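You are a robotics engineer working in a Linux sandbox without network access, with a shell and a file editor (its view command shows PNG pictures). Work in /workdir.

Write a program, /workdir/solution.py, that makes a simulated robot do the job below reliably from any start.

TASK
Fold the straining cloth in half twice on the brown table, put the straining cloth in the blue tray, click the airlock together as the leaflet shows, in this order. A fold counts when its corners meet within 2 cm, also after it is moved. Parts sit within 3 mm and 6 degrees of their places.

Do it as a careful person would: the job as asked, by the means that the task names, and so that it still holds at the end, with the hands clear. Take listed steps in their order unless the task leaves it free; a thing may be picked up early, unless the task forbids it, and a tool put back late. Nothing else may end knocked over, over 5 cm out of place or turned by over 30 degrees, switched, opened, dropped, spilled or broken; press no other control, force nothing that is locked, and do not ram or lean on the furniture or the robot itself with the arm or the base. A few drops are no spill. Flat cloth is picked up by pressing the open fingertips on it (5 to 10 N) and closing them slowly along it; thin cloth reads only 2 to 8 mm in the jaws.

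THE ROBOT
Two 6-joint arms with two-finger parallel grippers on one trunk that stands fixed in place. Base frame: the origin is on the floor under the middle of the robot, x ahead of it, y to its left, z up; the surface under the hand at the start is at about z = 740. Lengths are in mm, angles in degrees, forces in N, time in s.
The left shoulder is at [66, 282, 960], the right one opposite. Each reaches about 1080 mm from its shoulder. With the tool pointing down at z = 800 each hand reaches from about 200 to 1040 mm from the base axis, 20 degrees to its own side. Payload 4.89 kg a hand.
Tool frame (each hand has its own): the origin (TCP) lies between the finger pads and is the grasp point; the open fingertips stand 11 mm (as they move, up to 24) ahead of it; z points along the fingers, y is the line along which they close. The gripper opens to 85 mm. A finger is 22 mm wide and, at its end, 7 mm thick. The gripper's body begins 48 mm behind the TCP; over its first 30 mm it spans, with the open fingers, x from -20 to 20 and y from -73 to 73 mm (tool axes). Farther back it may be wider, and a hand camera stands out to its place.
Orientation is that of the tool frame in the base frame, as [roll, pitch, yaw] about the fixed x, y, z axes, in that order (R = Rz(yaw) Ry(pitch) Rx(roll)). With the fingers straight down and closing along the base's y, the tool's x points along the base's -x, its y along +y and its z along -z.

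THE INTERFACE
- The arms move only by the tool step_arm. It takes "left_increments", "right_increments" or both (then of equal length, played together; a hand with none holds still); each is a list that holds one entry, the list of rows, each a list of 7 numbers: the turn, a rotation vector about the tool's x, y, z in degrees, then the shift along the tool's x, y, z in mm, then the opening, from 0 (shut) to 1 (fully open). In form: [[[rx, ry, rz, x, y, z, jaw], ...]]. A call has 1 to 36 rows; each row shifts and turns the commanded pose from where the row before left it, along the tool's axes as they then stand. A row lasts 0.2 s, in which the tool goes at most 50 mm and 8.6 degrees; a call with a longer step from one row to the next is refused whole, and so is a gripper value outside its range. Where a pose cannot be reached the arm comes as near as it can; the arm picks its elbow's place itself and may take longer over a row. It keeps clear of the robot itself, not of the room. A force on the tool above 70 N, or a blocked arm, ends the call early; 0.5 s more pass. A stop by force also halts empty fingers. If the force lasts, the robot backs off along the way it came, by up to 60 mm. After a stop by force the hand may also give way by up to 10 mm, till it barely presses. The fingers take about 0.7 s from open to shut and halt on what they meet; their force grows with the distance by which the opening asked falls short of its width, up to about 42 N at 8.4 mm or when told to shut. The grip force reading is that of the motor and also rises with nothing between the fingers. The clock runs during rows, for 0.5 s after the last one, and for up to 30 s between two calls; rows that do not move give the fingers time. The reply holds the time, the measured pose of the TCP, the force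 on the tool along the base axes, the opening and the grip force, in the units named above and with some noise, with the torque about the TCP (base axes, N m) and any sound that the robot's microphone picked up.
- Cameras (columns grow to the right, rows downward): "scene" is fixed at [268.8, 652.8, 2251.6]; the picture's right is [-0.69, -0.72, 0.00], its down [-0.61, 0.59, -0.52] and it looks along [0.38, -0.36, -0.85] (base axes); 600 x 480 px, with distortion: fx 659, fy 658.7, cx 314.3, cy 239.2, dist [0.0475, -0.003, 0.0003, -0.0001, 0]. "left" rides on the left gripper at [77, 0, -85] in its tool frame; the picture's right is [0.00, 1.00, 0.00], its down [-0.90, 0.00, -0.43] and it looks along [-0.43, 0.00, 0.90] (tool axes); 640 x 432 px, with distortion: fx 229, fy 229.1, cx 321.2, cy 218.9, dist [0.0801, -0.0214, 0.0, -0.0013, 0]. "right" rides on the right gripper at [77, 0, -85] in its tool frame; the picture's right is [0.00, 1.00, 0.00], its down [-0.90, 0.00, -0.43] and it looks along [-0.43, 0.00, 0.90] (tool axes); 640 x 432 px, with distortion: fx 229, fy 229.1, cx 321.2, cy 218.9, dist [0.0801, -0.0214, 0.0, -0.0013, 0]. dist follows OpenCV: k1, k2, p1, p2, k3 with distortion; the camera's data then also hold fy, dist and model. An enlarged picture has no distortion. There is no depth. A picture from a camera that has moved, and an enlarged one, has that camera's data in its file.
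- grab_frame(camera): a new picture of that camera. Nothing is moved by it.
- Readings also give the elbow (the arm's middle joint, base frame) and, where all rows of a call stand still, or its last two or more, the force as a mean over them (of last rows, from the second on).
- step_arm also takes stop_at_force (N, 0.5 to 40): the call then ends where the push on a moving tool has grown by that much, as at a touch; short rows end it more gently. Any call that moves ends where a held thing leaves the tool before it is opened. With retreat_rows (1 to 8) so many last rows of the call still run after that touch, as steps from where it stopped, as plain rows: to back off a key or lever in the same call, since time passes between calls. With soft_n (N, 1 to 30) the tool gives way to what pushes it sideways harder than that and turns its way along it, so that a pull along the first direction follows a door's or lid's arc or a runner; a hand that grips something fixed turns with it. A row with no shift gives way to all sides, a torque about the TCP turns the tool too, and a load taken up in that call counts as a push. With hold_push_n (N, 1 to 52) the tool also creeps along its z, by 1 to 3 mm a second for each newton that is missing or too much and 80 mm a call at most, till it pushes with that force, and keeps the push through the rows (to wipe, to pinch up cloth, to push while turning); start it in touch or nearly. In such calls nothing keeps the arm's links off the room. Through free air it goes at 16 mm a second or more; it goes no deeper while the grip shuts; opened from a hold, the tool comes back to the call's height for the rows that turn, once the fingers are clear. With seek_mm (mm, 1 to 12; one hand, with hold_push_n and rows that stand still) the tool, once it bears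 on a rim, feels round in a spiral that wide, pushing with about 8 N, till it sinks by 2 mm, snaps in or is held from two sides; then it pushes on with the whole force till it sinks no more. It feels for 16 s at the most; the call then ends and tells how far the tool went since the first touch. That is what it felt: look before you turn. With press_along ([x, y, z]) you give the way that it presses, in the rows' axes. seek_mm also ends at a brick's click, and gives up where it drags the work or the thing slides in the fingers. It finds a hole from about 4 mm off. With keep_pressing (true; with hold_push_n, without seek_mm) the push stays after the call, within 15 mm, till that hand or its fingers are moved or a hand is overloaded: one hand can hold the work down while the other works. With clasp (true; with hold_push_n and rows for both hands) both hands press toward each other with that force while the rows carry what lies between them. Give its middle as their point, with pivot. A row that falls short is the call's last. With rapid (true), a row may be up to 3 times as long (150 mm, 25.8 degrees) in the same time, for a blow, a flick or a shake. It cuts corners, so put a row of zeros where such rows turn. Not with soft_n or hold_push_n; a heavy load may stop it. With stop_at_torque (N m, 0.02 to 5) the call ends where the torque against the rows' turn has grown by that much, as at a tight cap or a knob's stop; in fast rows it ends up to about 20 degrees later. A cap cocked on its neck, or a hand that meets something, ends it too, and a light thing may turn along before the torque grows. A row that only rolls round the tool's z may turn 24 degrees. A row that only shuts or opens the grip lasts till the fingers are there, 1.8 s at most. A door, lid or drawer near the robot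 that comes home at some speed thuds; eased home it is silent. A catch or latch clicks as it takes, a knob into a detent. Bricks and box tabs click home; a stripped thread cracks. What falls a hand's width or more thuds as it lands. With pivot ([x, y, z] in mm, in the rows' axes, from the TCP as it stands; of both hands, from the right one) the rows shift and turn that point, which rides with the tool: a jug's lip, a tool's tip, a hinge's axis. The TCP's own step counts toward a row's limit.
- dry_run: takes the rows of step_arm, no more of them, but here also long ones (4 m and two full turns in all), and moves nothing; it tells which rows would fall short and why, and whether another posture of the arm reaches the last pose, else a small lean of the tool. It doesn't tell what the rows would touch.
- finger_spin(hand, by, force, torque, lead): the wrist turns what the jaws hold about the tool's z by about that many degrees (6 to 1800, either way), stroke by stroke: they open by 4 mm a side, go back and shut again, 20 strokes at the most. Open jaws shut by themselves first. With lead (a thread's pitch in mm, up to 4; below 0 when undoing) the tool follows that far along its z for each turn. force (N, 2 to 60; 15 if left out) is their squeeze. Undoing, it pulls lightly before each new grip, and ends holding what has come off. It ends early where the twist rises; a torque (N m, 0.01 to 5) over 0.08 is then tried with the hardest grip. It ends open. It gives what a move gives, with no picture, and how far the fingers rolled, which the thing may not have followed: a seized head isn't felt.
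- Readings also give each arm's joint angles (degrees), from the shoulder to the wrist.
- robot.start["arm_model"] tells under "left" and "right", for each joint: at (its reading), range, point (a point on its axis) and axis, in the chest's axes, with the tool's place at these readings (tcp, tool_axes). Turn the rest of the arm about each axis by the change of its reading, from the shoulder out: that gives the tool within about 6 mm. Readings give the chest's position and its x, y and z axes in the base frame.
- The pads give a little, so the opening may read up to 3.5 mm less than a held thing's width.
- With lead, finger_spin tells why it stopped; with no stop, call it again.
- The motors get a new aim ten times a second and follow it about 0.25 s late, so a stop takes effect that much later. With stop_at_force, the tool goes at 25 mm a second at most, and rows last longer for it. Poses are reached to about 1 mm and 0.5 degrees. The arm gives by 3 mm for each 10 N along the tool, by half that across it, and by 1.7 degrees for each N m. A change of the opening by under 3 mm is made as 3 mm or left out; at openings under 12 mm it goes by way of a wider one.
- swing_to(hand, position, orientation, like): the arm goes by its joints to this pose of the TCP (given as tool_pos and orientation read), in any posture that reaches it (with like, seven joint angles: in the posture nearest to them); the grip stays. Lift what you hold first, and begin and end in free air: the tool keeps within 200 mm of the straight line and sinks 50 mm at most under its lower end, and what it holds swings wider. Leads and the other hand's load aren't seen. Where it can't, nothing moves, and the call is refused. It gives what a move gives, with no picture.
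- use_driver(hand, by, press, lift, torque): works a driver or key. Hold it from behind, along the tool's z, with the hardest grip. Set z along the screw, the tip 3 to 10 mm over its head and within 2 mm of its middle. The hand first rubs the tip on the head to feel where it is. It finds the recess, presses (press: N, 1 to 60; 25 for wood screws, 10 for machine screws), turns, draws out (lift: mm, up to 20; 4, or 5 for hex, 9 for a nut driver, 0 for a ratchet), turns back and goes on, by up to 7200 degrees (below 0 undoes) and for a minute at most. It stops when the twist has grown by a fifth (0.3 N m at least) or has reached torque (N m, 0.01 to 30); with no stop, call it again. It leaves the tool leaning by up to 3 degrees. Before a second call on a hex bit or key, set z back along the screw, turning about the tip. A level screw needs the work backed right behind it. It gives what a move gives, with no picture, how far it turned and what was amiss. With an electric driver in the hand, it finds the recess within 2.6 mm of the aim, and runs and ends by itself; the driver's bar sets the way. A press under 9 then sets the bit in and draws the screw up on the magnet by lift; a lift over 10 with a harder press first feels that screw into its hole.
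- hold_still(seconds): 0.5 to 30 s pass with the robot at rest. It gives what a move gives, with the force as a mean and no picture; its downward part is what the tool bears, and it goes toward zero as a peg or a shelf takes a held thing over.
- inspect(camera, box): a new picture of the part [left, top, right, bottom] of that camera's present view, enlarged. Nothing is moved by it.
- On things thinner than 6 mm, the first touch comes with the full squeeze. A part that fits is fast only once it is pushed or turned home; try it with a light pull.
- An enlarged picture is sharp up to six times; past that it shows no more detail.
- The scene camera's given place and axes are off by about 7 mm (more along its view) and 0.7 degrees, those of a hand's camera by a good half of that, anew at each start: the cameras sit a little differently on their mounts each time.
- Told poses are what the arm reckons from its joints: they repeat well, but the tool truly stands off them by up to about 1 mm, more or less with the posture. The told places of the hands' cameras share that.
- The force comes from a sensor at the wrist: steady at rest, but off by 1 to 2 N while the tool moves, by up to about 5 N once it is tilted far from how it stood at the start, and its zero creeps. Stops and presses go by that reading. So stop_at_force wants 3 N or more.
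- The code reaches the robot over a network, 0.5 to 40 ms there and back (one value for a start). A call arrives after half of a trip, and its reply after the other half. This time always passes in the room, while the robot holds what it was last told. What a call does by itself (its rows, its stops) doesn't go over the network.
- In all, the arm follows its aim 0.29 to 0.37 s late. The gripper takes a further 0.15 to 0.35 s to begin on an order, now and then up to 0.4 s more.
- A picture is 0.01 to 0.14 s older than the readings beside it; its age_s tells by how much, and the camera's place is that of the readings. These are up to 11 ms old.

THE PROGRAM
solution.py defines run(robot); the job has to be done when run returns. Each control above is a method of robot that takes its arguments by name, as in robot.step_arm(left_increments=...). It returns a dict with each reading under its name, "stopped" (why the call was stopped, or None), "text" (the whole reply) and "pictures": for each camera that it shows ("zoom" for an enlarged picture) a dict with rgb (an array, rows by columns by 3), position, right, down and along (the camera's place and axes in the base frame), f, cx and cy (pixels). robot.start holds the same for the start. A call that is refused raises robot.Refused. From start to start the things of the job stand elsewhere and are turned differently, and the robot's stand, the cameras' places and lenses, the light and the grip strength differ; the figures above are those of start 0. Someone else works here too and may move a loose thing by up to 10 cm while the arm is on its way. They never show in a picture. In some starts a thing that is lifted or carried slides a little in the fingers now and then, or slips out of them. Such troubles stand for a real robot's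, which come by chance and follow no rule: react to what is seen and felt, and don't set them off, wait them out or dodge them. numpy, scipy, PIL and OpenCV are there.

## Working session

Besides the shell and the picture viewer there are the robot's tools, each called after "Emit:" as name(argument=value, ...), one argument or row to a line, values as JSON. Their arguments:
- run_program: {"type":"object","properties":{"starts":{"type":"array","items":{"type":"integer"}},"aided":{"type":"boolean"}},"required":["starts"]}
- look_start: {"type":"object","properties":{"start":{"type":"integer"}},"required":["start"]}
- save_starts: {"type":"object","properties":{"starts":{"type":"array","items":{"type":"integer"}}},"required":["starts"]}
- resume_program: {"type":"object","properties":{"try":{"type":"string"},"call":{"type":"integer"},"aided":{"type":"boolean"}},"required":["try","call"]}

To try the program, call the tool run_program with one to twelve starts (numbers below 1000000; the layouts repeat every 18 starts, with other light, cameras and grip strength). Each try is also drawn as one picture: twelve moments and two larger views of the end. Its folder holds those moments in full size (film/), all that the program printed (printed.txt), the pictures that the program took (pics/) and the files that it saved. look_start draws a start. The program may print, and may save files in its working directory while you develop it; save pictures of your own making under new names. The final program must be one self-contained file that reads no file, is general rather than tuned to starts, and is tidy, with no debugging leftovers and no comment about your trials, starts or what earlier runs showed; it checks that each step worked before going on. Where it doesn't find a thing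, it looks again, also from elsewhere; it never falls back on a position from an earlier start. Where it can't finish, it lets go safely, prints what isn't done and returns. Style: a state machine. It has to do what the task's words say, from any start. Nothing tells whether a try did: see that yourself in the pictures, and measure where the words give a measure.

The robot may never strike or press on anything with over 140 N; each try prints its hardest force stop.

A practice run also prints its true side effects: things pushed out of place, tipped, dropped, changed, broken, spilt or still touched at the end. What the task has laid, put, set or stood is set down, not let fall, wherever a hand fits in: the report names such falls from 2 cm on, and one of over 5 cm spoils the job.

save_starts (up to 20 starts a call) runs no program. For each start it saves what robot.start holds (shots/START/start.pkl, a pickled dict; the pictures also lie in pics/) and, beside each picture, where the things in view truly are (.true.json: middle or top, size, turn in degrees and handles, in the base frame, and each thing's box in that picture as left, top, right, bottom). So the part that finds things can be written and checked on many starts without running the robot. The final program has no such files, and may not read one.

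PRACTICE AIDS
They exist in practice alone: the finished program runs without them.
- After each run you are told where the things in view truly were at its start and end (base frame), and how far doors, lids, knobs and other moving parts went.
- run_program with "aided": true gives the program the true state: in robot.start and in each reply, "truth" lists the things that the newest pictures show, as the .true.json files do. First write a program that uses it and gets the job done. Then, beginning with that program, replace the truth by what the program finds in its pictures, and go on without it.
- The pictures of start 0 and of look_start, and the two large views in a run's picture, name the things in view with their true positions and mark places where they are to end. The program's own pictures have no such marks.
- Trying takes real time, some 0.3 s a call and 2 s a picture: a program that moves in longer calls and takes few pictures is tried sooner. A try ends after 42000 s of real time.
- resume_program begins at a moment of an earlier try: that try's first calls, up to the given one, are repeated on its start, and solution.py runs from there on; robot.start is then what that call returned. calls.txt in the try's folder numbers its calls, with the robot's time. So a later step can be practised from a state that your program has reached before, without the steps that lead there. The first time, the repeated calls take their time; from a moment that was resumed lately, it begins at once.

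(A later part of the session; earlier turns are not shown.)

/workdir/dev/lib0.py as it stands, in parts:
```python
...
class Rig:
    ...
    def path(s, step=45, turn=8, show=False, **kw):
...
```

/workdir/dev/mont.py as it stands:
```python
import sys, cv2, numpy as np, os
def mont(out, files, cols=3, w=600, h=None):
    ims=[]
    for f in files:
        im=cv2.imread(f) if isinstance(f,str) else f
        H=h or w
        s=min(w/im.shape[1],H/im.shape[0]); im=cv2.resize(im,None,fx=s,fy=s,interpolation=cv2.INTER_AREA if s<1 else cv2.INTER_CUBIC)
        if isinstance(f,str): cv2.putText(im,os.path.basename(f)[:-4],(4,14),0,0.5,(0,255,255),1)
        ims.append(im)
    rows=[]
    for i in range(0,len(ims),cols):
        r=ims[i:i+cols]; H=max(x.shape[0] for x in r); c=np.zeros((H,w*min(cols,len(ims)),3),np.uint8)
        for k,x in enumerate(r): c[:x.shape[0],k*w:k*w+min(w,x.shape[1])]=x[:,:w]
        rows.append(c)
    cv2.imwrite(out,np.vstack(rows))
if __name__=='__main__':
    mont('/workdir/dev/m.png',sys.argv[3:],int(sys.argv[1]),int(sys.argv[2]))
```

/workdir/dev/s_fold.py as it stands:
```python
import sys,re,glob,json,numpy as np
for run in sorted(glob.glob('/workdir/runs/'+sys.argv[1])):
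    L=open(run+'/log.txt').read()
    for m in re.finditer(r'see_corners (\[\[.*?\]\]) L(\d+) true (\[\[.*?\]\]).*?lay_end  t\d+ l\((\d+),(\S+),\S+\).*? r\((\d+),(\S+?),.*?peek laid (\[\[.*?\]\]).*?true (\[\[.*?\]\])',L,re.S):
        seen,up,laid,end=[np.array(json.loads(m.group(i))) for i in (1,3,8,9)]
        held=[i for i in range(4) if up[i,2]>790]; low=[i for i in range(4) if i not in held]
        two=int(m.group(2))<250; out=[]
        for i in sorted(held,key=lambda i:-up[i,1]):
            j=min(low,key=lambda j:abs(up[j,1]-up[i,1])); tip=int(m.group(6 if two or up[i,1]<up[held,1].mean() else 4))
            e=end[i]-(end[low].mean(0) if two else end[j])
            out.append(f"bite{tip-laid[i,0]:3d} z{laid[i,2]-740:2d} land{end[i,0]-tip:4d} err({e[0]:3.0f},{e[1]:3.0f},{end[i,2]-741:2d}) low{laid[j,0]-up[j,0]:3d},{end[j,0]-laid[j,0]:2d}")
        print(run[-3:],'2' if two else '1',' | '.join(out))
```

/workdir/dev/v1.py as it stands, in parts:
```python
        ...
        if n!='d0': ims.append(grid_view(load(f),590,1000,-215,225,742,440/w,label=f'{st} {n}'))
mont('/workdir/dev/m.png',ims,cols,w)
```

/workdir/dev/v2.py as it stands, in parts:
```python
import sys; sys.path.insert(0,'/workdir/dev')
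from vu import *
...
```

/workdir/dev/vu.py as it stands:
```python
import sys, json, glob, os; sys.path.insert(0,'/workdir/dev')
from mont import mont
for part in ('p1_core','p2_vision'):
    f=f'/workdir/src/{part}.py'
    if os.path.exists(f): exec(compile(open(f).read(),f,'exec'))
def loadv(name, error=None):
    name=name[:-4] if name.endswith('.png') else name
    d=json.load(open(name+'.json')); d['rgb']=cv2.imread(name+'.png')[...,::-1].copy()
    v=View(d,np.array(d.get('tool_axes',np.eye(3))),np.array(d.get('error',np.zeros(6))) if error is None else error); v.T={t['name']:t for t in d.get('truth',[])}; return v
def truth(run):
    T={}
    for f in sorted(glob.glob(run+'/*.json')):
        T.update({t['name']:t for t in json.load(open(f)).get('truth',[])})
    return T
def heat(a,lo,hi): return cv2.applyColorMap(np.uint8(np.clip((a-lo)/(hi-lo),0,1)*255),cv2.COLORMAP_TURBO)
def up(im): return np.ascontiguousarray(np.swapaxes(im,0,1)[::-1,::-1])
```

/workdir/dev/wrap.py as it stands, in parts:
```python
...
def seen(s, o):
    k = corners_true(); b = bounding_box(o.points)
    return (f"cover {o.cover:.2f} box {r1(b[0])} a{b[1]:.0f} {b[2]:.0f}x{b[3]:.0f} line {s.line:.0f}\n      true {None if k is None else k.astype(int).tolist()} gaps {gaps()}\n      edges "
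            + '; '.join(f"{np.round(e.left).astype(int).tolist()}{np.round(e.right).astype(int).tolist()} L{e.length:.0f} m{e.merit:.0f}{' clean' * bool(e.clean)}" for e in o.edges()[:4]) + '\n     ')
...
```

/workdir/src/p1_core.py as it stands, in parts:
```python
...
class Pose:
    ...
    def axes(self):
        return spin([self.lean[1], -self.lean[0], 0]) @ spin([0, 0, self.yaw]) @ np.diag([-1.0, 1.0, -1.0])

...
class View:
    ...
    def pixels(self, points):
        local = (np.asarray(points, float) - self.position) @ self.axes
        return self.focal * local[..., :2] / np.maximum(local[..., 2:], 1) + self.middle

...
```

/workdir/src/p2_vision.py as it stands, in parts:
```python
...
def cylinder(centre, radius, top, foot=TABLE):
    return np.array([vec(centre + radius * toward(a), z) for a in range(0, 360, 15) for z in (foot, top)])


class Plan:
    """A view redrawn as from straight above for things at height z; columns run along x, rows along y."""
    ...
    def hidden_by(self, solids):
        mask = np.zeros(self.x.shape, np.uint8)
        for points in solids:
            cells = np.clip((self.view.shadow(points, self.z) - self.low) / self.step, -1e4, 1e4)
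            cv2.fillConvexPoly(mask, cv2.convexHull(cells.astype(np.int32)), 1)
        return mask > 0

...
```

Emit:
run_program(
  starts=[306,307,308,309,310,311,312,313,314,315,316,317],
  aided=true,
)

```text
start 306: the program ran to its end; ended at 596 s after 344 calls; force stops 0; side effects: none; picture: runs/019_start306/film.png
truly, at the start (base frame, mm): straining cloth middle [805.0, -14.0, 760.0], its own corners [[813.0, 72.0, 741.0], [895.0, 36.0, 754.0], [722.0, -89.0, 741.0], [772.0, 51.0, 749.0]], 26% lying open; brown table top [918.0, -25.0, 740.0], turned -90.0 degrees; tray top [795.0, -273.0, 744.0], turned -88.0 degrees; starter jar middle [919.0, 266.0, 804.0], turned -61.0 degrees; airlock bell middle [883.0, -92.0, 756.0], turned -7.0 degrees; airlock chamber middle [798.0, 217.0, 781.0], turned 5.0 degrees; airlock cap middle [969.0, -310.0, 748.0], turned 26.0 degrees; drying block middle [798.0, 217.0, 752.0], turned -85.0 degrees; blue tray middle [795.0, -273.0, 751.0], turned -88.0 degrees
truly, at the end (base frame, mm): straining cloth middle [803.0, -273.0, 747.0], its own corners [[729.0, -350.0, 747.0], [730.0, -354.0, 746.0], [721.0, -353.0, 746.0], [719.0, -354.0, 745.0]], 27% lying open; brown table top [918.0, -25.0, 740.0], turned -90.0 degrees; tray top [795.0, -272.0, 744.0], turned -88.0 degrees; starter jar middle [891.0, 346.0, 804.0], turned -64.0 degrees; airlock bell middle [889.0, 346.0, 906.0], turned 30.0 degrees; airlock chamber middle [891.0, 346.0, 886.0], turned 15.0 degrees; airlock cap middle [891.0, 346.0, 921.0], turned 82.0 degrees; drying block middle [798.0, 217.0, 752.0], turned -85.0 degrees; blue tray middle [795.0, -272.0, 751.0], turned -88.0 degrees
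done
P0.26 P0.54 F0.89 turn[4, 6] seco[3, 6] put_[5] retu[12] rt=3241

start 307: the program ran to its end; ended at 638 s after 370 calls; force stops 0; side effects: none; picture: runs/019_start307/film.png
truly, at the start (base frame, mm): straining cloth middle [805.0, -14.0, 760.0], its own corners [[813.0, 72.0, 741.0], [895.0, 36.0, 754.0], [722.0, -89.0, 741.0], [772.0, 51.0, 749.0]], 26% lying open; brown table top [918.0, -25.0, 740.0], turned -90.0 degrees; tray top [732.0, -316.0, 744.0], turned -87.0 degrees; starter jar middle [867.0, 297.0, 804.0], turned -54.0 degrees; airlock bell middle [882.0, -201.0, 756.0], turned -2.0 degrees; airlock chamber middle [809.0, 147.0, 781.0], turned 20.0 degrees; airlock cap middle [969.0, -294.0, 748.0], turned -33.0 degrees; blue tray middle [732.0, -316.0, 751.0], turned -87.0 degrees
truly, at the end (base frame, mm): straining cloth middle [738.0, -320.0, 746.0], its own corners [[664.0, -401.0, 747.0], [662.0, -398.0, 747.0], [659.0, -399.0, 746.0], [654.0, -401.0, 745.0]], 27% lying open; brown table top [918.0, -25.0, 740.0], turned -90.0 degrees; tray top [733.0, -317.0, 744.0], turned -87.0 degrees; starter jar middle [867.0, 297.0, 804.0], turned -54.0 degrees; airlock bell middle [869.0, 296.0, 906.0], turned 44.0 degrees; airlock chamber middle [867.0, 297.0, 886.0], turned 31.0 degrees; airlock cap middle [867.0, 297.0, 921.0], turned 28.0 degrees; blue tray middle [733.0, -317.0, 751.0], turned -87.0 degrees; drying block middle [809.0, 147.0, 752.0], turned -70.0 degrees
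park_parts: the cap has been moved
done
P0.26 P0.54 F0.89 turn[4, 4] seco[4, 4] put_[5] retu[11] rt=3396

start 308: the program ran to its end; ended at 632 s after 357 calls; force stops 0; side effects: none; picture: runs/019_start308/film.png
truly, at the start (base frame, mm): straining cloth middle [805.0, -14.0, 760.0], its own corners [[813.0, 72.0, 741.0], [895.0, 36.0, 754.0], [722.0, -89.0, 741.0], [772.0, 51.0, 749.0]], 26% lying open; brown table top [918.0, -25.0, 740.0], turned -90.0 degrees; tray top [769.0, -320.0, 744.0], turned -83.0 degrees; starter jar middle [935.0, 277.0, 804.0], turned -71.0 degrees; airlock bell middle [957.0, -250.0, 756.0], turned 38.0 degrees; airlock chamber middle [742.0, 295.0, 781.0], turned -11.0 degrees; airlock cap middle [984.0, -310.0, 748.0], turned -1.0 degrees; blue tray middle [769.0, -320.0, 751.0], turned -83.0 degrees; drying block middle [742.0, 295.0, 752.0], turned -101.0 degrees
truly, at the end (base frame, mm): straining cloth middle [775.0, -321.0, 747.0], its own corners [[705.0, -407.0, 748.0], [709.0, -400.0, 749.0], [699.0, -411.0, 745.0], [703.0, -412.0, 746.0]], 27% lying open; brown table top [918.0, -25.0, 740.0], turned -90.0 degrees; tray top [770.0, -318.0, 744.0], turned -83.0 degrees; starter jar middle [935.0, 277.0, 804.0], turned -71.0 degrees; airlock bell middle [935.0, 277.0, 906.0], turned 80.0 degrees; airlock chamber middle [935.0, 277.0, 886.0], turned -10.0 degrees; airlock cap middle [935.0, 277.0, 921.0], turned 51.0 degrees; drying block middle [742.0, 295.0, 752.0], turned -101.0 degrees; blue tray middle [770.0, -318.0, 751.0], turned -83.0 degrees
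done
P0.26 P0.52 E0.73 F0.97 turn[7, 9] seco[6, 7] put_[15] retu[15] rt=3740

start 309: the program ran to its end; ended at 736 s after 483 calls; force stops 0; side effects: none; picture: runs/019_start309/film.png
truly, at the start (base frame, mm): straining cloth middle [805.0, -14.0, 760.0], its own corners [[813.0, 72.0, 741.0], [895.0, 36.0, 754.0], [722.0, -89.0, 741.0], [772.0, 51.0, 749.0]], 26% lying open; brown table top [918.0, -25.0, 740.0], turned -90.0 degrees; tray top [736.0, -326.0, 744.0], turned -95.0 degrees; starter jar middle [934.0, 195.0, 804.0], turned -89.0 degrees; airlock bell middle [1020.0, -190.0, 756.0], turned -14.0 degrees; airlock chamber middle [663.0, 226.0, 781.0], turned 34.0 degrees; airlock cap middle [933.0, -301.0, 748.0], turned 9.0 degrees; blue tray middle [736.0, -326.0, 751.0], turned -95.0 degrees; drying block middle [663.0, 226.0, 752.0], turned -56.0 degrees
truly, at the end (base frame, mm): straining cloth middle [742.0, -329.0, 747.0], its own corners [[662.0, -403.0, 747.0], [661.0, -400.0, 747.0], [650.0, -399.0, 746.0], [647.0, -399.0, 745.0]], 26% lying open; brown table top [918.0, -25.0, 740.0], turned -90.0 degrees; tray top [736.0, -324.0, 744.0], turned -94.0 degrees; starter jar middle [934.0, 195.0, 804.0], turned -89.0 degrees; airlock bell middle [889.0, -215.0, 750.0], turned -1.0 degrees; airlock chamber middle [934.0, 195.0, 886.0], turned 43.0 degrees; airlock cap middle [933.0, -301.0, 748.0], turned 9.0 degrees; drying block middle [663.0, 226.0, 752.0], turned -56.0 degrees; blue tray middle [736.0, -324.0, 751.0], turned -94.0 degrees
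hand_over: the right hand stopped short of [702.  -8. 795.]: stopped in row 6 (right hand): the held thing left the tool; the commanded pose is now the measured one
hand_over: the bell is not where it was
hand_over: the bell is not where it was
hand_over: the bell is not where it was
hand_over: the bell is not where it was
hand_over: the bell is not where it was
hand_over: the bell is not where it was
hand_over: the bell is not where it was
hand_over: the bell is not where it was
giving up: hand_over has been tried too often
not done: clicking the airlock together
P0.25 P0.54 F0.89 turn[3, 5] seco[5, 5] put_[7] retu[15] rt=3601

start 310: the program ran to its end; ended at 621 s after 344 calls; force stops 0; side effects: none; picture: runs/019_start310/film.png
truly, at the start (base frame, mm): straining cloth middle [805.0, -14.0, 760.0], its own corners [[813.0, 72.0, 741.0], [895.0, 36.0, 754.0], [722.0, -89.0, 741.0], [772.0, 51.0, 749.0]], 26% lying open; tray top [791.0, -305.0, 744.0], turned -90.0 degrees; starter jar middle [933.0, 280.0, 804.0], turned -114.0 degrees; airlock bell middle [1075.0, -145.0, 756.0], turned -6.0 degrees; airlock chamber middle [729.0, 138.0, 781.0], turned 11.0 degrees; airlock cap middle [975.0, -296.0, 748.0], turned 13.0 degrees; drying block middle [729.0, 138.0, 752.0], turned -79.0 degrees; blue tray middle [791.0, -305.0, 751.0], turned -90.0 degrees
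truly, at the end (base frame, mm): straining cloth middle [796.0, -308.0, 747.0], its own corners [[726.0, -387.0, 750.0], [719.0, -383.0, 747.0], [712.0, -385.0, 746.0], [710.0, -387.0, 745.0]], 27% lying open; brown table top [918.0, -25.0, 740.0], turned -90.0 degrees; tray top [791.0, -305.0, 744.0], turned -90.0 degrees; starter jar middle [933.0, 280.0, 804.0], turned -114.0 degrees; airlock bell middle [933.0, 278.0, 906.0], turned 34.0 degrees; airlock chamber middle [933.0, 280.0, 886.0], turned 24.0 degrees; airlock cap middle [933.0, 280.0, 921.0], turned 63.0 degrees; blue tray middle [791.0, -305.0, 751.0], turned -90.0 degrees; drying block middle [729.0, 138.0, 752.0], turned -79.0 degrees
done
P0.26 P0.56 F0.89 turn[3, 25] seco[5, 25] put_[11] retu[17] rt=3519

start 311: the program ran to its end; ended at 645 s after 324 calls; force stops 0; side effects: none; picture: runs/019_start311/film.png
truly, at the start (base frame, mm): straining cloth middle [805.0, -14.0, 760.0], its own corners [[813.0, 72.0, 741.0], [895.0, 36.0, 754.0], [722.0, -89.0, 741.0], [772.0, 51.0, 749.0]], 26% lying open; brown table top [918.0, -25.0, 740.0], turned -90.0 degrees; tray top [759.0, -331.0, 744.0], turned -70.0 degrees; starter jar middle [856.0, 265.0, 804.0], turned -120.0 degrees; airlock bell middle [921.0, -99.0, 756.0], turned -39.0 degrees; airlock chamber middle [713.0, 221.0, 781.0], turned -25.0 degrees; airlock cap middle [963.0, -319.0, 748.0], turned -17.0 degrees; drying block middle [713.0, 221.0, 752.0], turned -115.0 degrees; blue tray middle [759.0, -331.0, 751.0], turned -70.0 degrees
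truly, at the end (base frame, mm): straining cloth middle [777.0, -71.0, 742.0], its own corners [[606.0, -150.0, 741.0], [608.0, -142.0, 742.0], [942.0, -152.0, 742.0], [942.0, -155.0, 741.0]], 52% lying open; brown table top [918.0, -25.0, 740.0], turned -90.0 degrees; tray top [721.0, -487.0, 744.0], turned -90.0 degrees; starter jar middle [856.0, 265.0, 804.0], turned -120.0 degrees; airlock bell middle [972.0, 4.0, 750.0], turned 71.0 degrees; airlock chamber middle [713.0, 221.0, 781.0], turned -25.0 degrees; airlock cap middle [963.0, -319.0, 748.0], turned -17.0 degrees; drying block middle [713.0, 221.0, 752.0], turned -115.0 degrees
park_parts: the bell has slipped from the fingers
park_parts: the bell is not where it was
CRASH 71, in run
    state = state()
  File "solution.py", line 1472, in wrapped
    jump = detour(self, name)
  File "solution.py", line 1486, in detour
    if name.startswith('spread') and sum(t[0] in 'PEF' for t in TRACE) > 9: raise ValueError("too many rounds")
                                                                            ^^^^^^^^^^^^^^^^^^^^^^^^^^^^^^^^^^^
ValueError: too many rounds

P0.27 P0.56 F0.90 turn[4, 5] P0.52 F0.89 turn[4, 5] P0.52 F0.90 turn[6, 7] P0.52 F0.89 turn[3, 8] P0.52 rt=4834

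start 312: the program ran to its end; ended at 616 s after 354 calls; force stops 0; side effects: none; picture: runs/019_start312/film.png
truly, at the start (base frame, mm): straining cloth middle [805.0, -14.0, 760.0], its own corners [[813.0, 72.0, 741.0], [895.0, 36.0, 754.0], [722.0, -89.0, 741.0], [772.0, 51.0, 749.0]], 26% lying open; brown table top [918.0, -25.0, 740.0], turned -90.0 degrees; tray top [787.0, -336.0, 744.0], turned -88.0 degrees; starter jar middle [872.0, 275.0, 804.0], turned -109.0 degrees; airlock bell middle [1065.0, -206.0, 756.0], turned -4.0 degrees; airlock chamber middle [741.0, 232.0, 781.0], turned -19.0 degrees; airlock cap middle [949.0, -271.0, 748.0], turned -33.0 degrees; drying block middle [741.0, 232.0, 752.0], turned -109.0 degrees; blue tray middle [787.0, -336.0, 751.0], turned -88.0 degrees
truly, at the end (base frame, mm): straining cloth middle [775.0, -341.0, 746.0], its own corners [[691.0, -408.0, 747.0], [689.0, -411.0, 746.0], [690.0, -413.0, 746.0], [684.0, -414.0, 745.0]], 26% lying open; brown table top [918.0, -25.0, 740.0], turned -90.0 degrees; tray top [787.0, -336.0, 744.0], turned -88.0 degrees; starter jar middle [872.0, 275.0, 804.0], turned -109.0 degrees; airlock bell middle [871.0, 276.0, 906.0], turned 50.0 degrees; airlock chamber middle [872.0, 275.0, 886.0], turned -11.0 degrees; airlock cap middle [872.0, 275.0, 921.0], turned 21.0 degrees; drying block middle [741.0, 232.0, 752.0], turned -109.0 degrees; blue tray middle [787.0, -336.0, 751.0], turned -88.0 degrees
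seat_part: the left hand stopped short of [929. 266. 973.]: stopped in row 9 (left hand): the held thing left the tool; the commanded pose is now the measured one
done
P0.25 P0.55 F0.88 turn[6, 6] seco[5, 7] put_[7] retu[10] rt=3401

start 313: the program ran to its end; ended at 595 s after 340 calls; force stops 0; side effects: none; picture: runs/019_start313/film.png
truly, at the start (base frame, mm): straining cloth middle [805.0, -14.0, 760.0], its own corners [[813.0, 72.0, 741.0], [895.0, 36.0, 754.0], [722.0, -89.0, 741.0], [772.0, 51.0, 749.0]], 26% lying open; brown table top [918.0, -25.0, 740.0], turned -90.0 degrees; tray top [791.0, -272.0, 744.0], turned -88.0 degrees; starter jar middle [855.0, 267.0, 804.0], turned -119.0 degrees; airlock bell middle [942.0, -174.0, 756.0], turned -34.0 degrees; airlock chamber middle [704.0, 136.0, 781.0], turned -25.0 degrees; airlock cap middle [1015.0, -297.0, 748.0], turned 11.0 degrees; drying block middle [704.0, 136.0, 752.0], turned -115.0 degrees; blue tray middle [791.0, -272.0, 751.0], turned -88.0 degrees
truly, at the end (base frame, mm): straining cloth middle [789.0, -275.0, 750.0], its own corners [[720.0, -354.0, 748.0], [718.0, -350.0, 746.0], [720.0, -354.0, 745.0], [719.0, -350.0, 745.0]], 24% lying open; brown table top [918.0, -25.0, 740.0], turned -90.0 degrees; tray top [790.0, -270.0, 744.0], turned -88.0 degrees; starter jar middle [855.0, 267.0, 804.0], turned -119.0 degrees; airlock bell middle [854.0, 266.0, 906.0], turned 6.0 degrees; airlock chamber middle [855.0, 267.0, 886.0], turned -12.0 degrees; airlock cap middle [855.0, 267.0, 921.0], turned 59.0 degrees; drying block middle [704.0, 136.0, 752.0], turned -115.0 degrees; blue tray middle [790.0, -270.0, 751.0], turned -88.0 degrees
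done
P0.26 P0.56 F0.89 turn[3, 8] seco[4, 7] put_[6] retu[5] rt=3274

start 314: the program ran to its end; ended at 735 s after 388 calls; force stops 0; side effects: none; picture: runs/019_start314/film.png
truly, at the start (base frame, mm): straining cloth middle [805.0, -14.0, 760.0], its own corners [[813.0, 72.0, 741.0], [895.0, 36.0, 754.0], [722.0, -89.0, 741.0], [772.0, 51.0, 749.0]], 26% lying open; tray top [784.0, -301.0, 744.0], turned -80.0 degrees; starter jar middle [892.0, 163.0, 804.0], turned -87.0 degrees; airlock bell middle [882.0, -95.0, 756.0], turned 16.0 degrees; airlock chamber middle [689.0, 148.0, 781.0], turned -13.0 degrees; airlock cap middle [1002.0, -282.0, 748.0], turned -22.0 degrees; drying block middle [689.0, 148.0, 752.0], turned -103.0 degrees; blue tray middle [784.0, -301.0, 751.0], turned -80.0 degrees
truly, at the end (base frame, mm): straining cloth middle [794.0, -305.0, 746.0], its own corners [[728.0, -396.0, 745.0], [726.0, -397.0, 746.0], [727.0, -394.0, 747.0], [728.0, -392.0, 748.0]], 27% lying open; brown table top [918.0, -25.0, 740.0], turned -90.0 degrees; tray top [784.0, -302.0, 744.0], turned -81.0 degrees; starter jar middle [893.0, 164.0, 804.0], turned -89.0 degrees; airlock bell middle [891.0, 164.0, 906.0], turned 45.0 degrees; airlock chamber middle [893.0, 164.0, 886.0], turned -6.0 degrees; airlock cap middle [893.0, 164.0, 921.0], turned 14.0 degrees; blue tray middle [784.0, -302.0, 751.0], turned -81.0 degrees; drying block middle [689.0, 148.0, 752.0], turned -103.0 degrees
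done
P0.26 P0.52 P0.63 E0.78 P0.89 F0.80 turn[3, 4] seco[3, 5] put_[6] retu[5] rt=4569

start 315: the program ran to its end; ended at 662 s after 388 calls; force stops 0; side effects: none; picture: runs/019_start315/film.png
truly, at the start (base frame, mm): straining cloth middle [805.0, -14.0, 760.0], its own corners [[813.0, 72.0, 741.0], [895.0, 36.0, 754.0], [722.0, -89.0, 741.0], [772.0, 51.0, 749.0]], 26% lying open; brown table top [918.0, -25.0, 740.0], turned -90.0 degrees; tray top [773.0, -298.0, 744.0], turned -88.0 degrees; starter jar middle [731.0, 147.0, 804.0], turned -88.0 degrees; airlock bell middle [1077.0, -153.0, 756.0], turned -16.0 degrees; airlock chamber middle [759.0, 258.0, 781.0], turned -32.0 degrees; airlock cap middle [954.0, -271.0, 748.0], turned 17.0 degrees; drying block middle [759.0, 258.0, 752.0], turned -122.0 degrees; blue tray middle [773.0, -298.0, 751.0], turned -88.0 degrees; airlock leaflet middle [1013.0, 278.0, 873.0], turned -89.0 degrees
truly, at the end (base frame, mm): straining cloth middle [782.0, -302.0, 747.0], its own corners [[708.0, -380.0, 748.0], [711.0, -385.0, 746.0], [698.0, -381.0, 745.0], [704.0, -385.0, 745.0]], 26% lying open; brown table top [918.0, -25.0, 740.0], turned -90.0 degrees; tray top [774.0, -299.0, 744.0], turned -88.0 degrees; starter jar middle [731.0, 147.0, 804.0], turned -88.0 degrees; airlock bell middle [732.0, 148.0, 906.0], turned 6.0 degrees; airlock chamber middle [731.0, 147.0, 886.0], turned 49.0 degrees; airlock cap middle [731.0, 147.0, 921.0], turned 52.0 degrees; drying block middle [759.0, 258.0, 752.0], turned -122.0 degrees; blue tray middle [774.0, -299.0, 751.0], turned -88.0 degrees; airlock leaflet middle [1013.0, 278.0, 873.0], turned -89.0 degrees
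hand_over: the bell is not where it was
take_part: the bell has been moved
done
P0.26 P0.53 F0.87 turn[6, 8] seco[6, 8] put_[9] retu[14] rt=3650

start 316: the program ran to its end; ended at 755 s after 508 calls; force stops 0; side effects: none; picture: runs/019_start316/film.png
truly, at the start (base frame, mm): straining cloth middle [805.0, -14.0, 760.0], its own corners [[813.0, 72.0, 741.0], [895.0, 36.0, 754.0], [722.0, -89.0, 741.0], [772.0, 51.0, 749.0]], 26% lying open; brown table top [918.0, -25.0, 740.0], turned -90.0 degrees; tray top [763.0, -295.0, 744.0], turned -85.0 degrees; starter jar middle [947.0, 258.0, 804.0], turned -92.0 degrees; airlock bell middle [917.0, -112.0, 756.0], turned -14.0 degrees; airlock chamber middle [781.0, 160.0, 781.0], turned -10.0 degrees; airlock cap middle [993.0, -290.0, 748.0], turned 31.0 degrees; blue tray middle [763.0, -295.0, 751.0], turned -85.0 degrees
truly, at the end (base frame, mm): straining cloth middle [772.0, -295.0, 746.0], its own corners [[704.0, -379.0, 749.0], [705.0, -380.0, 747.0], [696.0, -381.0, 745.0], [697.0, -383.0, 745.0]], 27% lying open; brown table top [918.0, -25.0, 740.0], turned -90.0 degrees; tray top [764.0, -294.0, 744.0], turned -85.0 degrees; starter jar middle [947.0, 258.0, 804.0], turned -92.0 degrees; airlock bell middle [861.0, -462.0, 750.0], turned -168.0 degrees; airlock chamber middle [947.0, 258.0, 886.0], turned 0.0 degrees; airlock cap middle [993.0, -290.0, 748.0], turned 31.0 degrees; blue tray middle [764.0, -294.0, 751.0], turned -85.0 degrees; drying block middle [781.0, 160.0, 752.0], turned -100.0 degrees
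park_parts: the right hand stopped short of [ 905. -555.  792.]: stopped in row 15 (right hand): the held thing left the tool; the commanded pose is now the measured one
park_parts: the bell is not where it was
hand_over: the bell is not where it was
hand_over: the bell is not where it was
hand_over: the bell is not where it was
hand_over: the bell is not where it was
hand_over: the bell is not where it was
hand_over: the bell is not where it was
hand_over: the bell is not where it was
hand_over: the bell is not where it was
hand_over: the bell is not where it was
giving up: hand_over has been tried too often
not done: clicking the airlock together
P0.26 P0.55 F0.89 turn[2, 4] seco[2, 4] put_[8] retu[9] rt=3692

start 317: the program ran to its end; ended at 612 s after 354 calls; force stops 0; side effects: none; picture: runs/019_start317/film.png
truly, at the start (base frame, mm): straining cloth middle [805.0, -14.0, 760.0], its own corners [[813.0, 72.0, 741.0], [895.0, 36.0, 754.0], [722.0, -89.0, 741.0], [772.0, 51.0, 749.0]], 26% lying open; brown table top [918.0, -25.0, 740.0], turned -90.0 degrees; tray top [742.0, -301.0, 744.0], turned -90.0 degrees; starter jar middle [902.0, 295.0, 804.0], turned -106.0 degrees; airlock bell middle [917.0, -167.0, 756.0], turned -1.0 degrees; airlock chamber middle [730.0, 199.0, 781.0], turned -35.0 degrees; airlock cap middle [1013.0, -307.0, 748.0], turned 6.0 degrees; blue tray middle [742.0, -301.0, 751.0], turned -90.0 degrees; drying block middle [730.0, 199.0, 752.0], turned -125.0 degrees
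truly, at the end (base frame, mm): straining cloth middle [748.0, -303.0, 747.0], its own corners [[673.0, -379.0, 751.0], [670.0, -380.0, 746.0], [667.0, -384.0, 745.0], [663.0, -382.0, 745.0]], 27% lying open; brown table top [918.0, -25.0, 740.0], turned -90.0 degrees; tray top [742.0, -301.0, 744.0], turned -90.0 degrees; starter jar middle [902.0, 295.0, 804.0], turned -106.0 degrees; airlock bell middle [903.0, 297.0, 906.0], turned 55.0 degrees; airlock chamber middle [902.0, 295.0, 886.0], turned -22.0 degrees; airlock cap middle [902.0, 295.0, 921.0], turned 50.0 degrees; blue tray middle [742.0, -301.0, 751.0], turned -90.0 degrees; drying block middle [730.0, 199.0, 752.0], turned -125.0 degrees
seat_part: the left hand stopped short of [949. 289. 973.]: stopped in row 9 (left hand): the held thing left the tool; the commanded pose is now the measured one
done
P0.26 P0.55 F0.89 turn[8, 8] seco[8, 8] put_[8] retu[11] rt=3356
```

```bash
cd /workdir; for r in 309 311 312 316 317; do echo "--- $r"; grep -B5 -A14 "left the tool" runs/019_start$r/log.txt | grep -v "grip\|shot" | cut -c1-150 | head -16; done; python3 dev/s_fold.py '019_*' | cut -c1-130
```

```text
--- 309
  filled 1.00
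  touch False t450 r(1023,-191,755.9) w42.1
  take  t454 r(1023,-191,795.1) w20.9
      ! stopped in row 6 (right hand): the held thing left the tool; the commanded pose is now the measured one
  TROUBLE Trouble('the right hand stopped short of [702.  -8. 795.]: stopped in row 6 (right hand): the held thing left the tool; the commanded pose i
== hand_over c254 rt2854 t462 r(639,-399,989.3) w19.4
  TROUBLE Trouble('the bell is not where it was') t492 r(996,-203,893.2) w19.4
--- 311
  locate bell [920.3, -98.9] off [-0.7, 0.1] t97 r(946,-90,892.0) w16.0
  filled 1.00
  touch False t102 r(921,-99,752.9) w42.0
      ! stopped in row 4 (right hand): the held thing left the tool; the commanded pose is now the measured one
  take  t106 r(921,-99,791.6) w11.2
  TROUBLE Trouble('the bell has slipped from the fingers') t110 r(905,-556,792.6) w14.8
== park_parts c78 rt293 t115 r(640,-399,989.7) w20.0
  TROUBLE Trouble('the bell is not where it was') t137 r(944,-49,892.8) w20.0
--- 312
  filled 1.00
  touch False t507 l(701,-8,762.5) w42.0
  take  t511 l(701,-8,802.3) w20.7
== seat_part c280 rt3036 t511
      ! heard: thud stopped in row 9 (left hand): the held thing left the tool; the commanded pose is now the measured one
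  TROUBLE Trouble('the left hand stopped short of [929. 266. 973.]: stopped in row 9 (left hand): the held thing left the tool; the commanded pose is 
== seat_part c281 rt3044 t513
== take_part c281 rt3044 t513
  locate bell [788.0, 96.6] off [2.0, 0.6] t521 l(859,65,893.5) w14.5
  filled 1.00
  touch False t525 l(788,97,763.7) w42.3
  take  t529 l(787,97,802.0) w20.1
== seat_part c295 rt3088 t529
  locate jar [872.7, 275.9] off [0.7, 0.9] t532 l(929,265,974.1) w20.1
--- 316
  filled 1.00
  touch False t102 r(917,-114,752.5) w42.1
  take  t105 r(917,-113,791.3) w20.3
      ! stopped in row 15 (right hand): the held thing left the tool; the commanded pose is now the measured one
  TROUBLE Trouble('the right hand stopped short of [ 905. -555.  792.]: stopped in row 15 (right hand): the held thing left the tool; the commanded po
== park_parts c78 rt291 t114 r(640,-401,989.5) w19.9
  TROUBLE Trouble('the bell is not where it was') t136 r(948,-59,892.4) w19.9
--- 317
  filled 1.00
  touch False t563 l(699,-11,742.9) w61.6
  take  t567 l(698,-11,783.4) w39.2
== seat_part c320 rt3197 t567
      ! heard: thud stopped in row 9 (left hand): the held thing left the tool; the commanded pose is now the measured one
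  TROUBLE Trouble('the left hand stopped short of [949. 289. 973.]: stopped in row 9 (left hand): the held thing left the tool; the commanded pose is 
== seat_part c321 rt3206 t569
== take_part c321 rt3206 t569
  locate cap [778.9, 33.8] off [0.9, -0.2] t577 l(838,3,876.7) w33.6
  filled 1.00
  touch False t581 l(779,34,742.4) w61.6
  take  t585 l(778,34,783.5) w38.8
== seat_part c335 rt3254 t585
  locate jar [902.3, 295.5] off [0.3, 0.5] t589 l(948,288,974.4) w38.8
306 1 bite 13 z25 land -19 err(  4, -1, 1) low  0, 0 | bite 13 z25 land -18 err(  6, -1, 0) low  0,-1
306 2 bite 12 z26 land -22 err(  1,  4, 2) low  0, 1 | bite 12 z25 land -22 err(  1, -0, 1) low  0, 1
307 1 bite 16 z28 land -24 err( -2, -3, 0) low  0, 0 | bite 17 z28 land -23 err(  3, -3, 0) low -1,-1
307 2 bite 13 z24 land -21 err(  0,  2, 1) low -1, 1 | bite 11 z24 land -19 err(  2, -2, 2) low -1, 1
308 1 bite 13 z25 land -17 err(  7, -1, 3) low -1, 0 | bite 14 z25 land -17 err(  8, -3, 0) low  0, 0
308 2 bite 13 z25 land -19 err(  2, 12, 7) low  0, 0 | bite 15 z27 land -22 err( -2,  6, 7) low  0, 0
309 1 bite 17 z28 land -25 err( -2, -2, 1) low  0, 0 | bite 17 z28 land -22 err(  4, -3, 1) low -1, 0
309 2 bite 13 z25 land -21 err(  2,  2, 2) low -1, 1 | bite 12 z25 land -18 err(  5, -2, 2) low -1, 1
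310 1 bite  7 z18 land -33 err( -8,-24, 3) low  0, 0 | bite 18 z30 land -24 err(  0,  3, 1) low  0,-1
310 2 bite 15 z26 land -23 err(  0,  4, 2) low  0, 0 | bite 10 z22 land -15 err(  8, -0, 6) low  0, 0
311 1 bite 14 z24 land -20 err(  5,  0, 1) low  0, 0 | bite 12 z24 land -17 err(  4, -1, 0) low  0, 0
311 1 bite 15 z25 land -18 err(  5,  2, 0) low  0, 0 | bite 14 z25 land -19 err(  4, -1, 1) low  0, 0
311 1 bite 14 z24 land -19 err(  6,  0, 1) low  0, 0 | bite 15 z26 land -22 err(  7,  1, 1) low -7, 0
311 1 bite 14 z24 land -17 err(  8, -1, 1) low  0,-1 | bite 15 z27 land -20 err(  3,  0, 1) low  0, 0
312 1 bite 12 z23 land -19 err(  6, -2, 1) low  0, 0 | bite 14 z25 land -18 err(  6,  0, 0) low  0, 0
312 2 bite 14 z26 land -20 err(  1,  6, 2) low  0, 1 | bite 13 z25 land -22 err( -1,  2, 1) low  0, 1
313 1 bite 17 z29 land -25 err( -5, -6, 0) low  0, 0 | bite 16 z27 land -21 err(  3, -1, 0) low  0, 0
313 2 bite 13 z25 land -21 err( -0,  4, 1) low  0, 0 | bite 12 z25 land -18 err(  2, -2, 3) low  0, 0
314 1 bite 14 z26 land -20 err(  3,  1, 0) low  0, 0 | bite 15 z26 land -21 err(  4,  0, 1) low -1, 0
314 2 bite 16 z28 land -24 err( -2,  5, 3) low  0, 0 | bite 15 z26 land -23 err( -1,  2, 2) low  0, 0
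315 1 bite 14 z25 land -18 err(  7,  4, 0) low  0, 0 | bite 17 z27 land -29 err(  4,  4, 3) low  0,-10
315 2 bite 16 z28 land -24 err( -2,  5, 1) low -1, 0 | bite 13 z25 land -21 err(  2, -1, 0) low -1, 0
316 1 bite 13 z25 land -21 err(  3,  1, 2) low  0, 0 | bite 17 z28 land -22 err(  2,  1, 1) low  0, 0
316 2 bite 15 z28 land -21 err(  2,  4, 6) low  0, 0 | bite 13 z26 land -20 err(  2,  2, 2) low  0, 0
317 1 bite 13 z25 land -22 err(  4, -3, 6) low -1, 0 | bite 14 z25 land -20 err(  8,  1, 1) low -3,-1
317 2 bite 13 z26 land -21 err(  0,  4, 6) low  0, 0 | bite 14 z25 land -23 err( -2,  2, 1) low  0, 0
```

```bash
cd /workdir; cat dev/v2.py | head -30; cat > dev/t2.py <<'EOF'
import sys; sys.path.insert(0,'/workdir/dev')
from vu import *
tiles=[]
for run,P in (('309',(889,-215,750)),('311',(972,4,750)),('316',(861,-462,750))):
    c=[]
    for f in sorted(glob.glob(f'/workdir/runs/019_start{run}/0*.png')):
        v=loadv(f); t=v.T.get('airlock bell')
        if not t or abs(t['centre'][2]-750)>1.5: continue
        P=np.array(t['centre'],float); px=v.pixels(P); d=((P-v.position)@v.axes[:,2]); s=v.focal/d
        if (px>25*s).all() and px[0]<v.rgb.shape[1]-25*s and px[1]<v.rgb.shape[0]-25*s: c.append((s,f,px,P,t,v))
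    print(run,len(c),c[0][4]); seen=set()
    for s,f,px,P,t,v in sorted(c,key=lambda x:-x[0]):
        key=tuple((v.position/40).round())
        if key in seen or len(seen)>=4: continue
        seen.add(key); r=int(25*s); im=v.rgb[int(px[1])-r:int(px[1])+r,int(px[0])-r:int(px[0])+r,::-1]
        im=cv2.resize(im,(300,300),interpolation=cv2.INTER_CUBIC); cv2.putText(im,f"{run} {f.split('/')[-1][:3]} {s:.1f}px/mm",(2,14),0,.5,(0,255,255)); tiles.append(im); print('  ',f.split('/')[-1],P,np.round(v.position-P))
    while len(tiles)%4: tiles.append(np.zeros((300,300,3),np.uint8))
cv2.imwrite('/workdir/dev/m.png',np.vstack([np.hstack(tiles[i:i+4]) for i in range(0,len(tiles),4)]))
EOF
python3 dev/t2.py
```

```text
import sys; sys.path.insert(0,'/workdir/dev')
from vu import *
def crop(name, centre=None, r=130, z=745, mark=True, gain=1.0, size=500):
    v=loadv(name); k=v.T.get('straining cloth',{}).get('own_corners')
    if centre is None: centre=np.mean(k,0)[:2]
    centre=vec(*centre)
    P=v.pixels([[centre[0]+a*r,centre[1]+b*r,z] for a in(-1,1) for b in(-1,1)])
    lo=np.maximum(P.min(0),0).astype(int); hi=np.minimum(P.max(0),v.rgb.shape[1::-1]).astype(int)
    im=np.clip(v.rgb[lo[1]:hi[1],lo[0]:hi[0],::-1]*gain,0,255).astype(np.uint8); s=size/max(im.shape[:2]); im=cv2.resize(im,None,fx=s,fy=s,interpolation=cv2.INTER_CUBIC)
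    if mark and k is not None:
        for p in (v.pixels(k)-lo)*s: cv2.circle(im,tuple(int(x) for x in p),2,(0,0,255),-1)
    cv2.putText(im,name.split('start')[-1][:22],(4,14),0,0.5,(0,255,255),1); return im
309 27 {'name': 'airlock bell', 'centre': [889.0, -215.0, 750.0], 'size': [20.0, 20.0, 32.0], 'yaw': -1.0, 'tilt': 90, 'foot_top_z': [740.0, 760.0]}
   082_hand_over_r.png [ 889. -215.  750.] [-30.  -5. 250.]
   091_hand_over_r.png [ 889. -215.  750.] [-30.  -5. 249.]
   055_hand_over_r.png [ 889. -215.  750.] [-28.  -8. 249.]
   073_hand_over_r.png [ 889. -215.  750.] [-29.  -5. 250.]
311 20 {'name': 'airlock bell', 'centre': [837.0, -119.0, 750.0], 'size': [20.0, 20.0, 32.0], 'yaw': -71.0, 'tilt': 90, 'foot_top_z': [736.0, 764.0]}
   026_park_parts_r.png [ 837. -119.  750.] [ 28.  -1. 241.]
   030_assess_cloth_r.png [ 837. -119.  750.] [-140.   -9.  434.]
   022_park_parts_r.png [ 837. -119.  750.] [ -94. -140.  464.]
316 56 {'name': 'airlock bell', 'centre': [861.0, -462.0, 750.0], 'size': [20.0, 20.0, 32.0], 'yaw': -168.0, 'tilt': 90, 'foot_top_z': [740.0, 760.0]}
   061_hand_over_r.png [ 861. -462.  750.] [ -4.  -3. 254.]
   099_hand_over_r.png [ 861. -462.  750.] [  0.  -1. 254.]
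   082_hand_over_r.png [ 861. -462.  750.] [ 58.  84. 235.]
   032_assess_cloth_r.png [ 861. -462.  750.] [-163.  329.  438.]
```

View /workdir/dev/m.png

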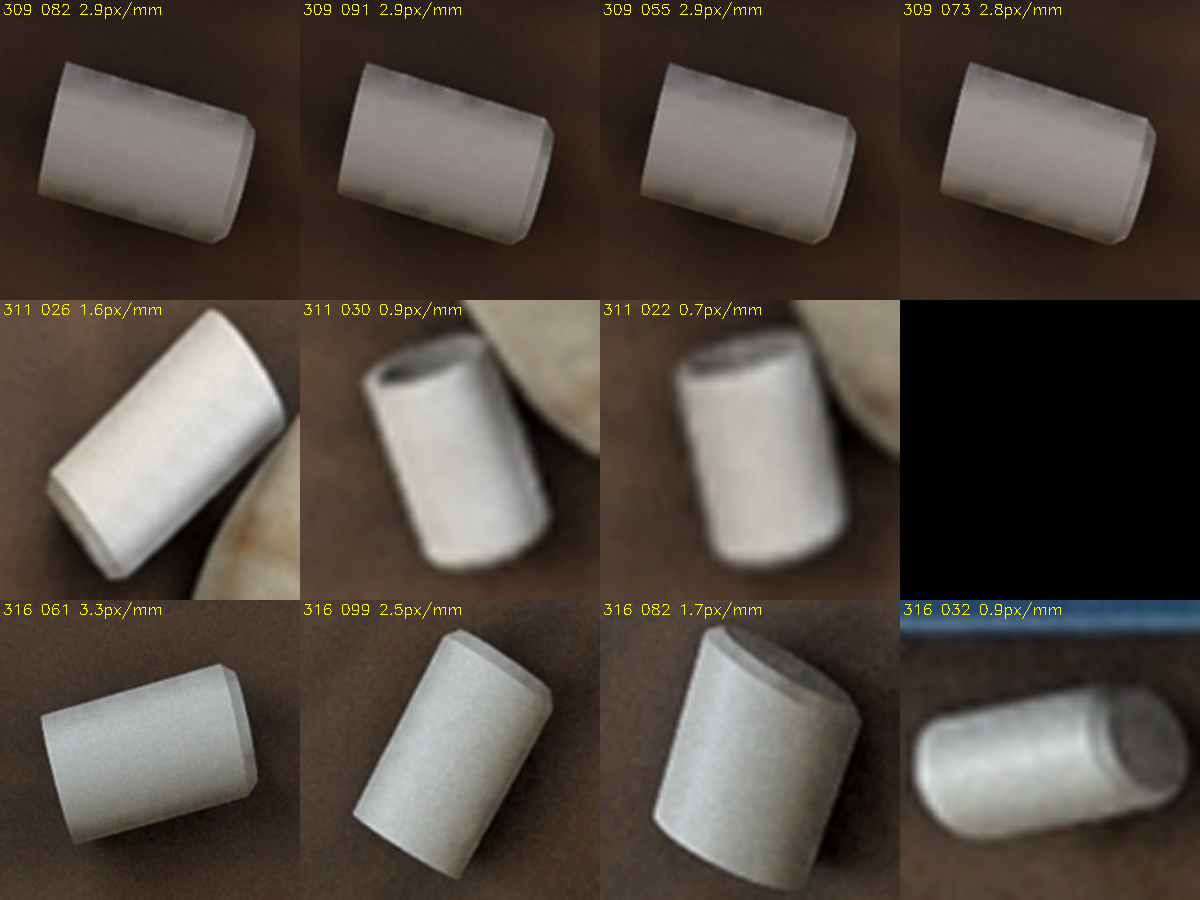

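View /workdir/dev/leaf.png

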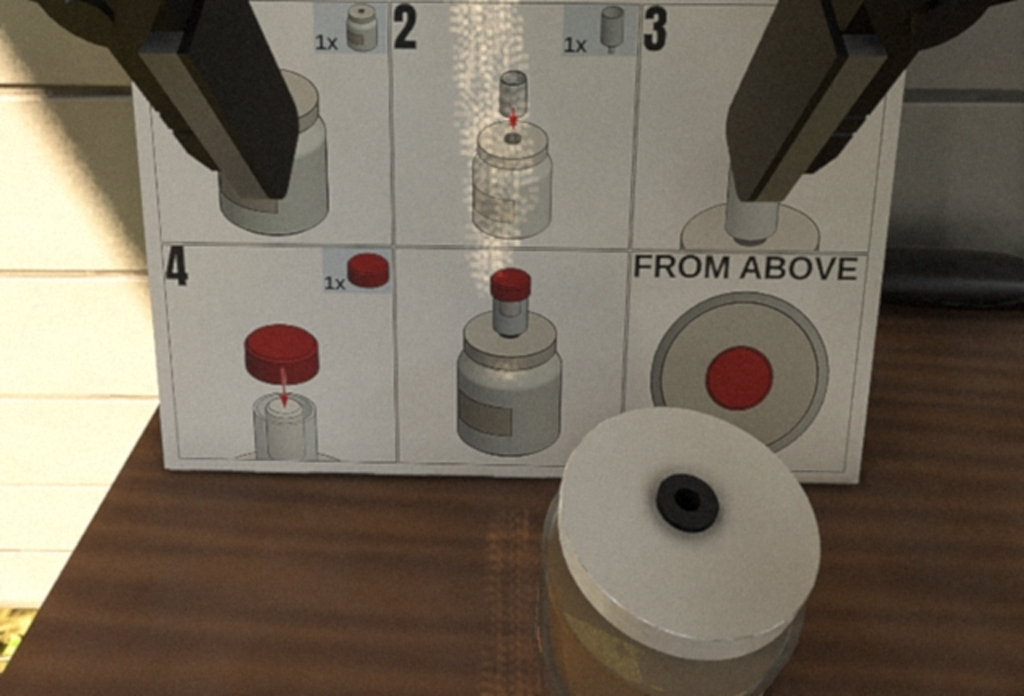

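```bash
cd /workdir; cat > dev/t2.py <<'EOF'
import sys; sys.path.insert(0,'/workdir/dev')
from vu import *
for run in sorted(glob.glob('/workdir/runs/01[69]_*')):
    f=sorted(glob.glob(run+'/0*_survey_r.png'))[0]; v=loadv(f); T=truth(run); b=v.T.get('airlock bell')
    if not b: continue
    p=Plan(v,(600,-400),(1150,110),756,1.0); cool=p.blue-p.red; yel=p.green-p.blue
    mb=p.hidden_by([cylinder(np.array(b['centre'][:2]),7,770,746)])&p.seen
    mc=(np.hypot(p.x-795,p.y+20)<55)&p.pale; w=p.seen&(abs(p.warmth)<.04)
    f=lambda im,m: np.round(np.percentile(im[m],(10,50,90))-np.median(im[w]),2)
    print(run[-3:],'cool bell',f(cool,mb),'cloth',f(cool,mc),' warm',f(p.warmth,mb),f(p.warmth,mc))
EOF
python3 dev/t2.py
```

```text
288 cool bell [0.53 0.55 0.56] cloth [0.3  0.4  0.44]  warm [-0.17 -0.15 -0.14] [-0.18 -0.17 -0.15]
291 cool bell [0.08 0.42 0.47] cloth [0.16 0.27 0.38]  warm [-0.17 -0.15 -0.01] [-0.19 -0.17 -0.15]
292 cool bell [0.46 0.49 0.51] cloth [0.22 0.34 0.43]  warm [-0.17 -0.17 -0.16] [-0.19 -0.18 -0.16]
293 cool bell [0.48 0.51 0.52] cloth [0.25 0.35 0.4 ]  warm [-0.17 -0.16 -0.15] [-0.18 -0.17 -0.15]
294 cool bell [0.25 0.43 0.46] cloth [0.25 0.34 0.4 ]  warm [-0.17 -0.16 -0.08] [-0.19 -0.18 -0.16]
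295 cool bell [0.33 0.43 0.46] cloth [0.13 0.25 0.36]  warm [-0.17 -0.16 -0.1 ] [-0.19 -0.18 -0.16]
297 cool bell [0.38 0.48 0.51] cloth [0.21 0.32 0.39]  warm [-0.17 -0.15 -0.12] [-0.18 -0.17 -0.15]
298 cool bell [0.47 0.49 0.5 ] cloth [0.24 0.35 0.42]  warm [-0.18 -0.17 -0.16] [-0.19 -0.18 -0.16]
300 cool bell [0.45 0.49 0.5 ] cloth [0.22 0.33 0.43]  warm [-0.17 -0.17 -0.16] [-0.19 -0.18 -0.16]
302 cool bell [0.46 0.48 0.49] cloth [0.22 0.32 0.41]  warm [-0.17 -0.16 -0.15] [-0.18 -0.17 -0.15]
304 cool bell [0.08 0.47 0.51] cloth [0.23 0.35 0.41]  warm [-0.17 -0.16 -0.04] [-0.2  -0.18 -0.16]
305 cool bell [0.49 0.52 0.53] cloth [0.25 0.35 0.41]  warm [-0.18 -0.17 -0.16] [-0.2  -0.18 -0.16]
306 cool bell [0.31 0.47 0.48] cloth [0.22 0.32 0.4 ]  warm [-0.17 -0.15 -0.07] [-0.19 -0.17 -0.15]
307 cool bell [0.49 0.5  0.51] cloth [0.28 0.37 0.41]  warm [-0.17 -0.17 -0.16] [-0.18 -0.18 -0.15]
308 cool bell [0.52 0.54 0.56] cloth [0.29 0.38 0.44]  warm [-0.17 -0.16 -0.15] [-0.18 -0.18 -0.16]
309 cool bell [0.46 0.53 0.54] cloth [0.24 0.36 0.39]  warm [-0.17 -0.16 -0.14] [-0.18 -0.18 -0.15]
310 cool bell [0.43 0.49 0.52] cloth [0.15 0.27 0.39]  warm [-0.17 -0.16 -0.14] [-0.19 -0.17 -0.15]
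311 cool bell [0.46 0.48 0.5 ] cloth [0.22 0.32 0.4 ]  warm [-0.16 -0.16 -0.14] [-0.19 -0.17 -0.15]
312 cool bell [0.41 0.5  0.52] cloth [0.22 0.33 0.42]  warm [-0.18 -0.16 -0.14] [-0.19 -0.18 -0.15]
313 cool bell [0.41 0.5  0.51] cloth [0.26 0.36 0.41]  warm [-0.17 -0.17 -0.13] [-0.18 -0.18 -0.16]
314 cool bell [0.3  0.44 0.52] cloth [0.18 0.28 0.41]  warm [-0.17 -0.15 -0.1 ] [-0.19 -0.18 -0.15]
315 cool bell [0.51 0.54 0.56] cloth [0.27 0.37 0.43]  warm [-0.17 -0.16 -0.15] [-0.19 -0.18 -0.15]
316 cool bell [0.5  0.52 0.56] cloth [0.26 0.36 0.42]  warm [-0.18 -0.17 -0.16] [-0.2  -0.18 -0.15]
317 cool bell [0.4  0.48 0.49] cloth [0.22 0.32 0.4 ]  warm [-0.17 -0.16 -0.13] [-0.18 -0.17 -0.15]
```

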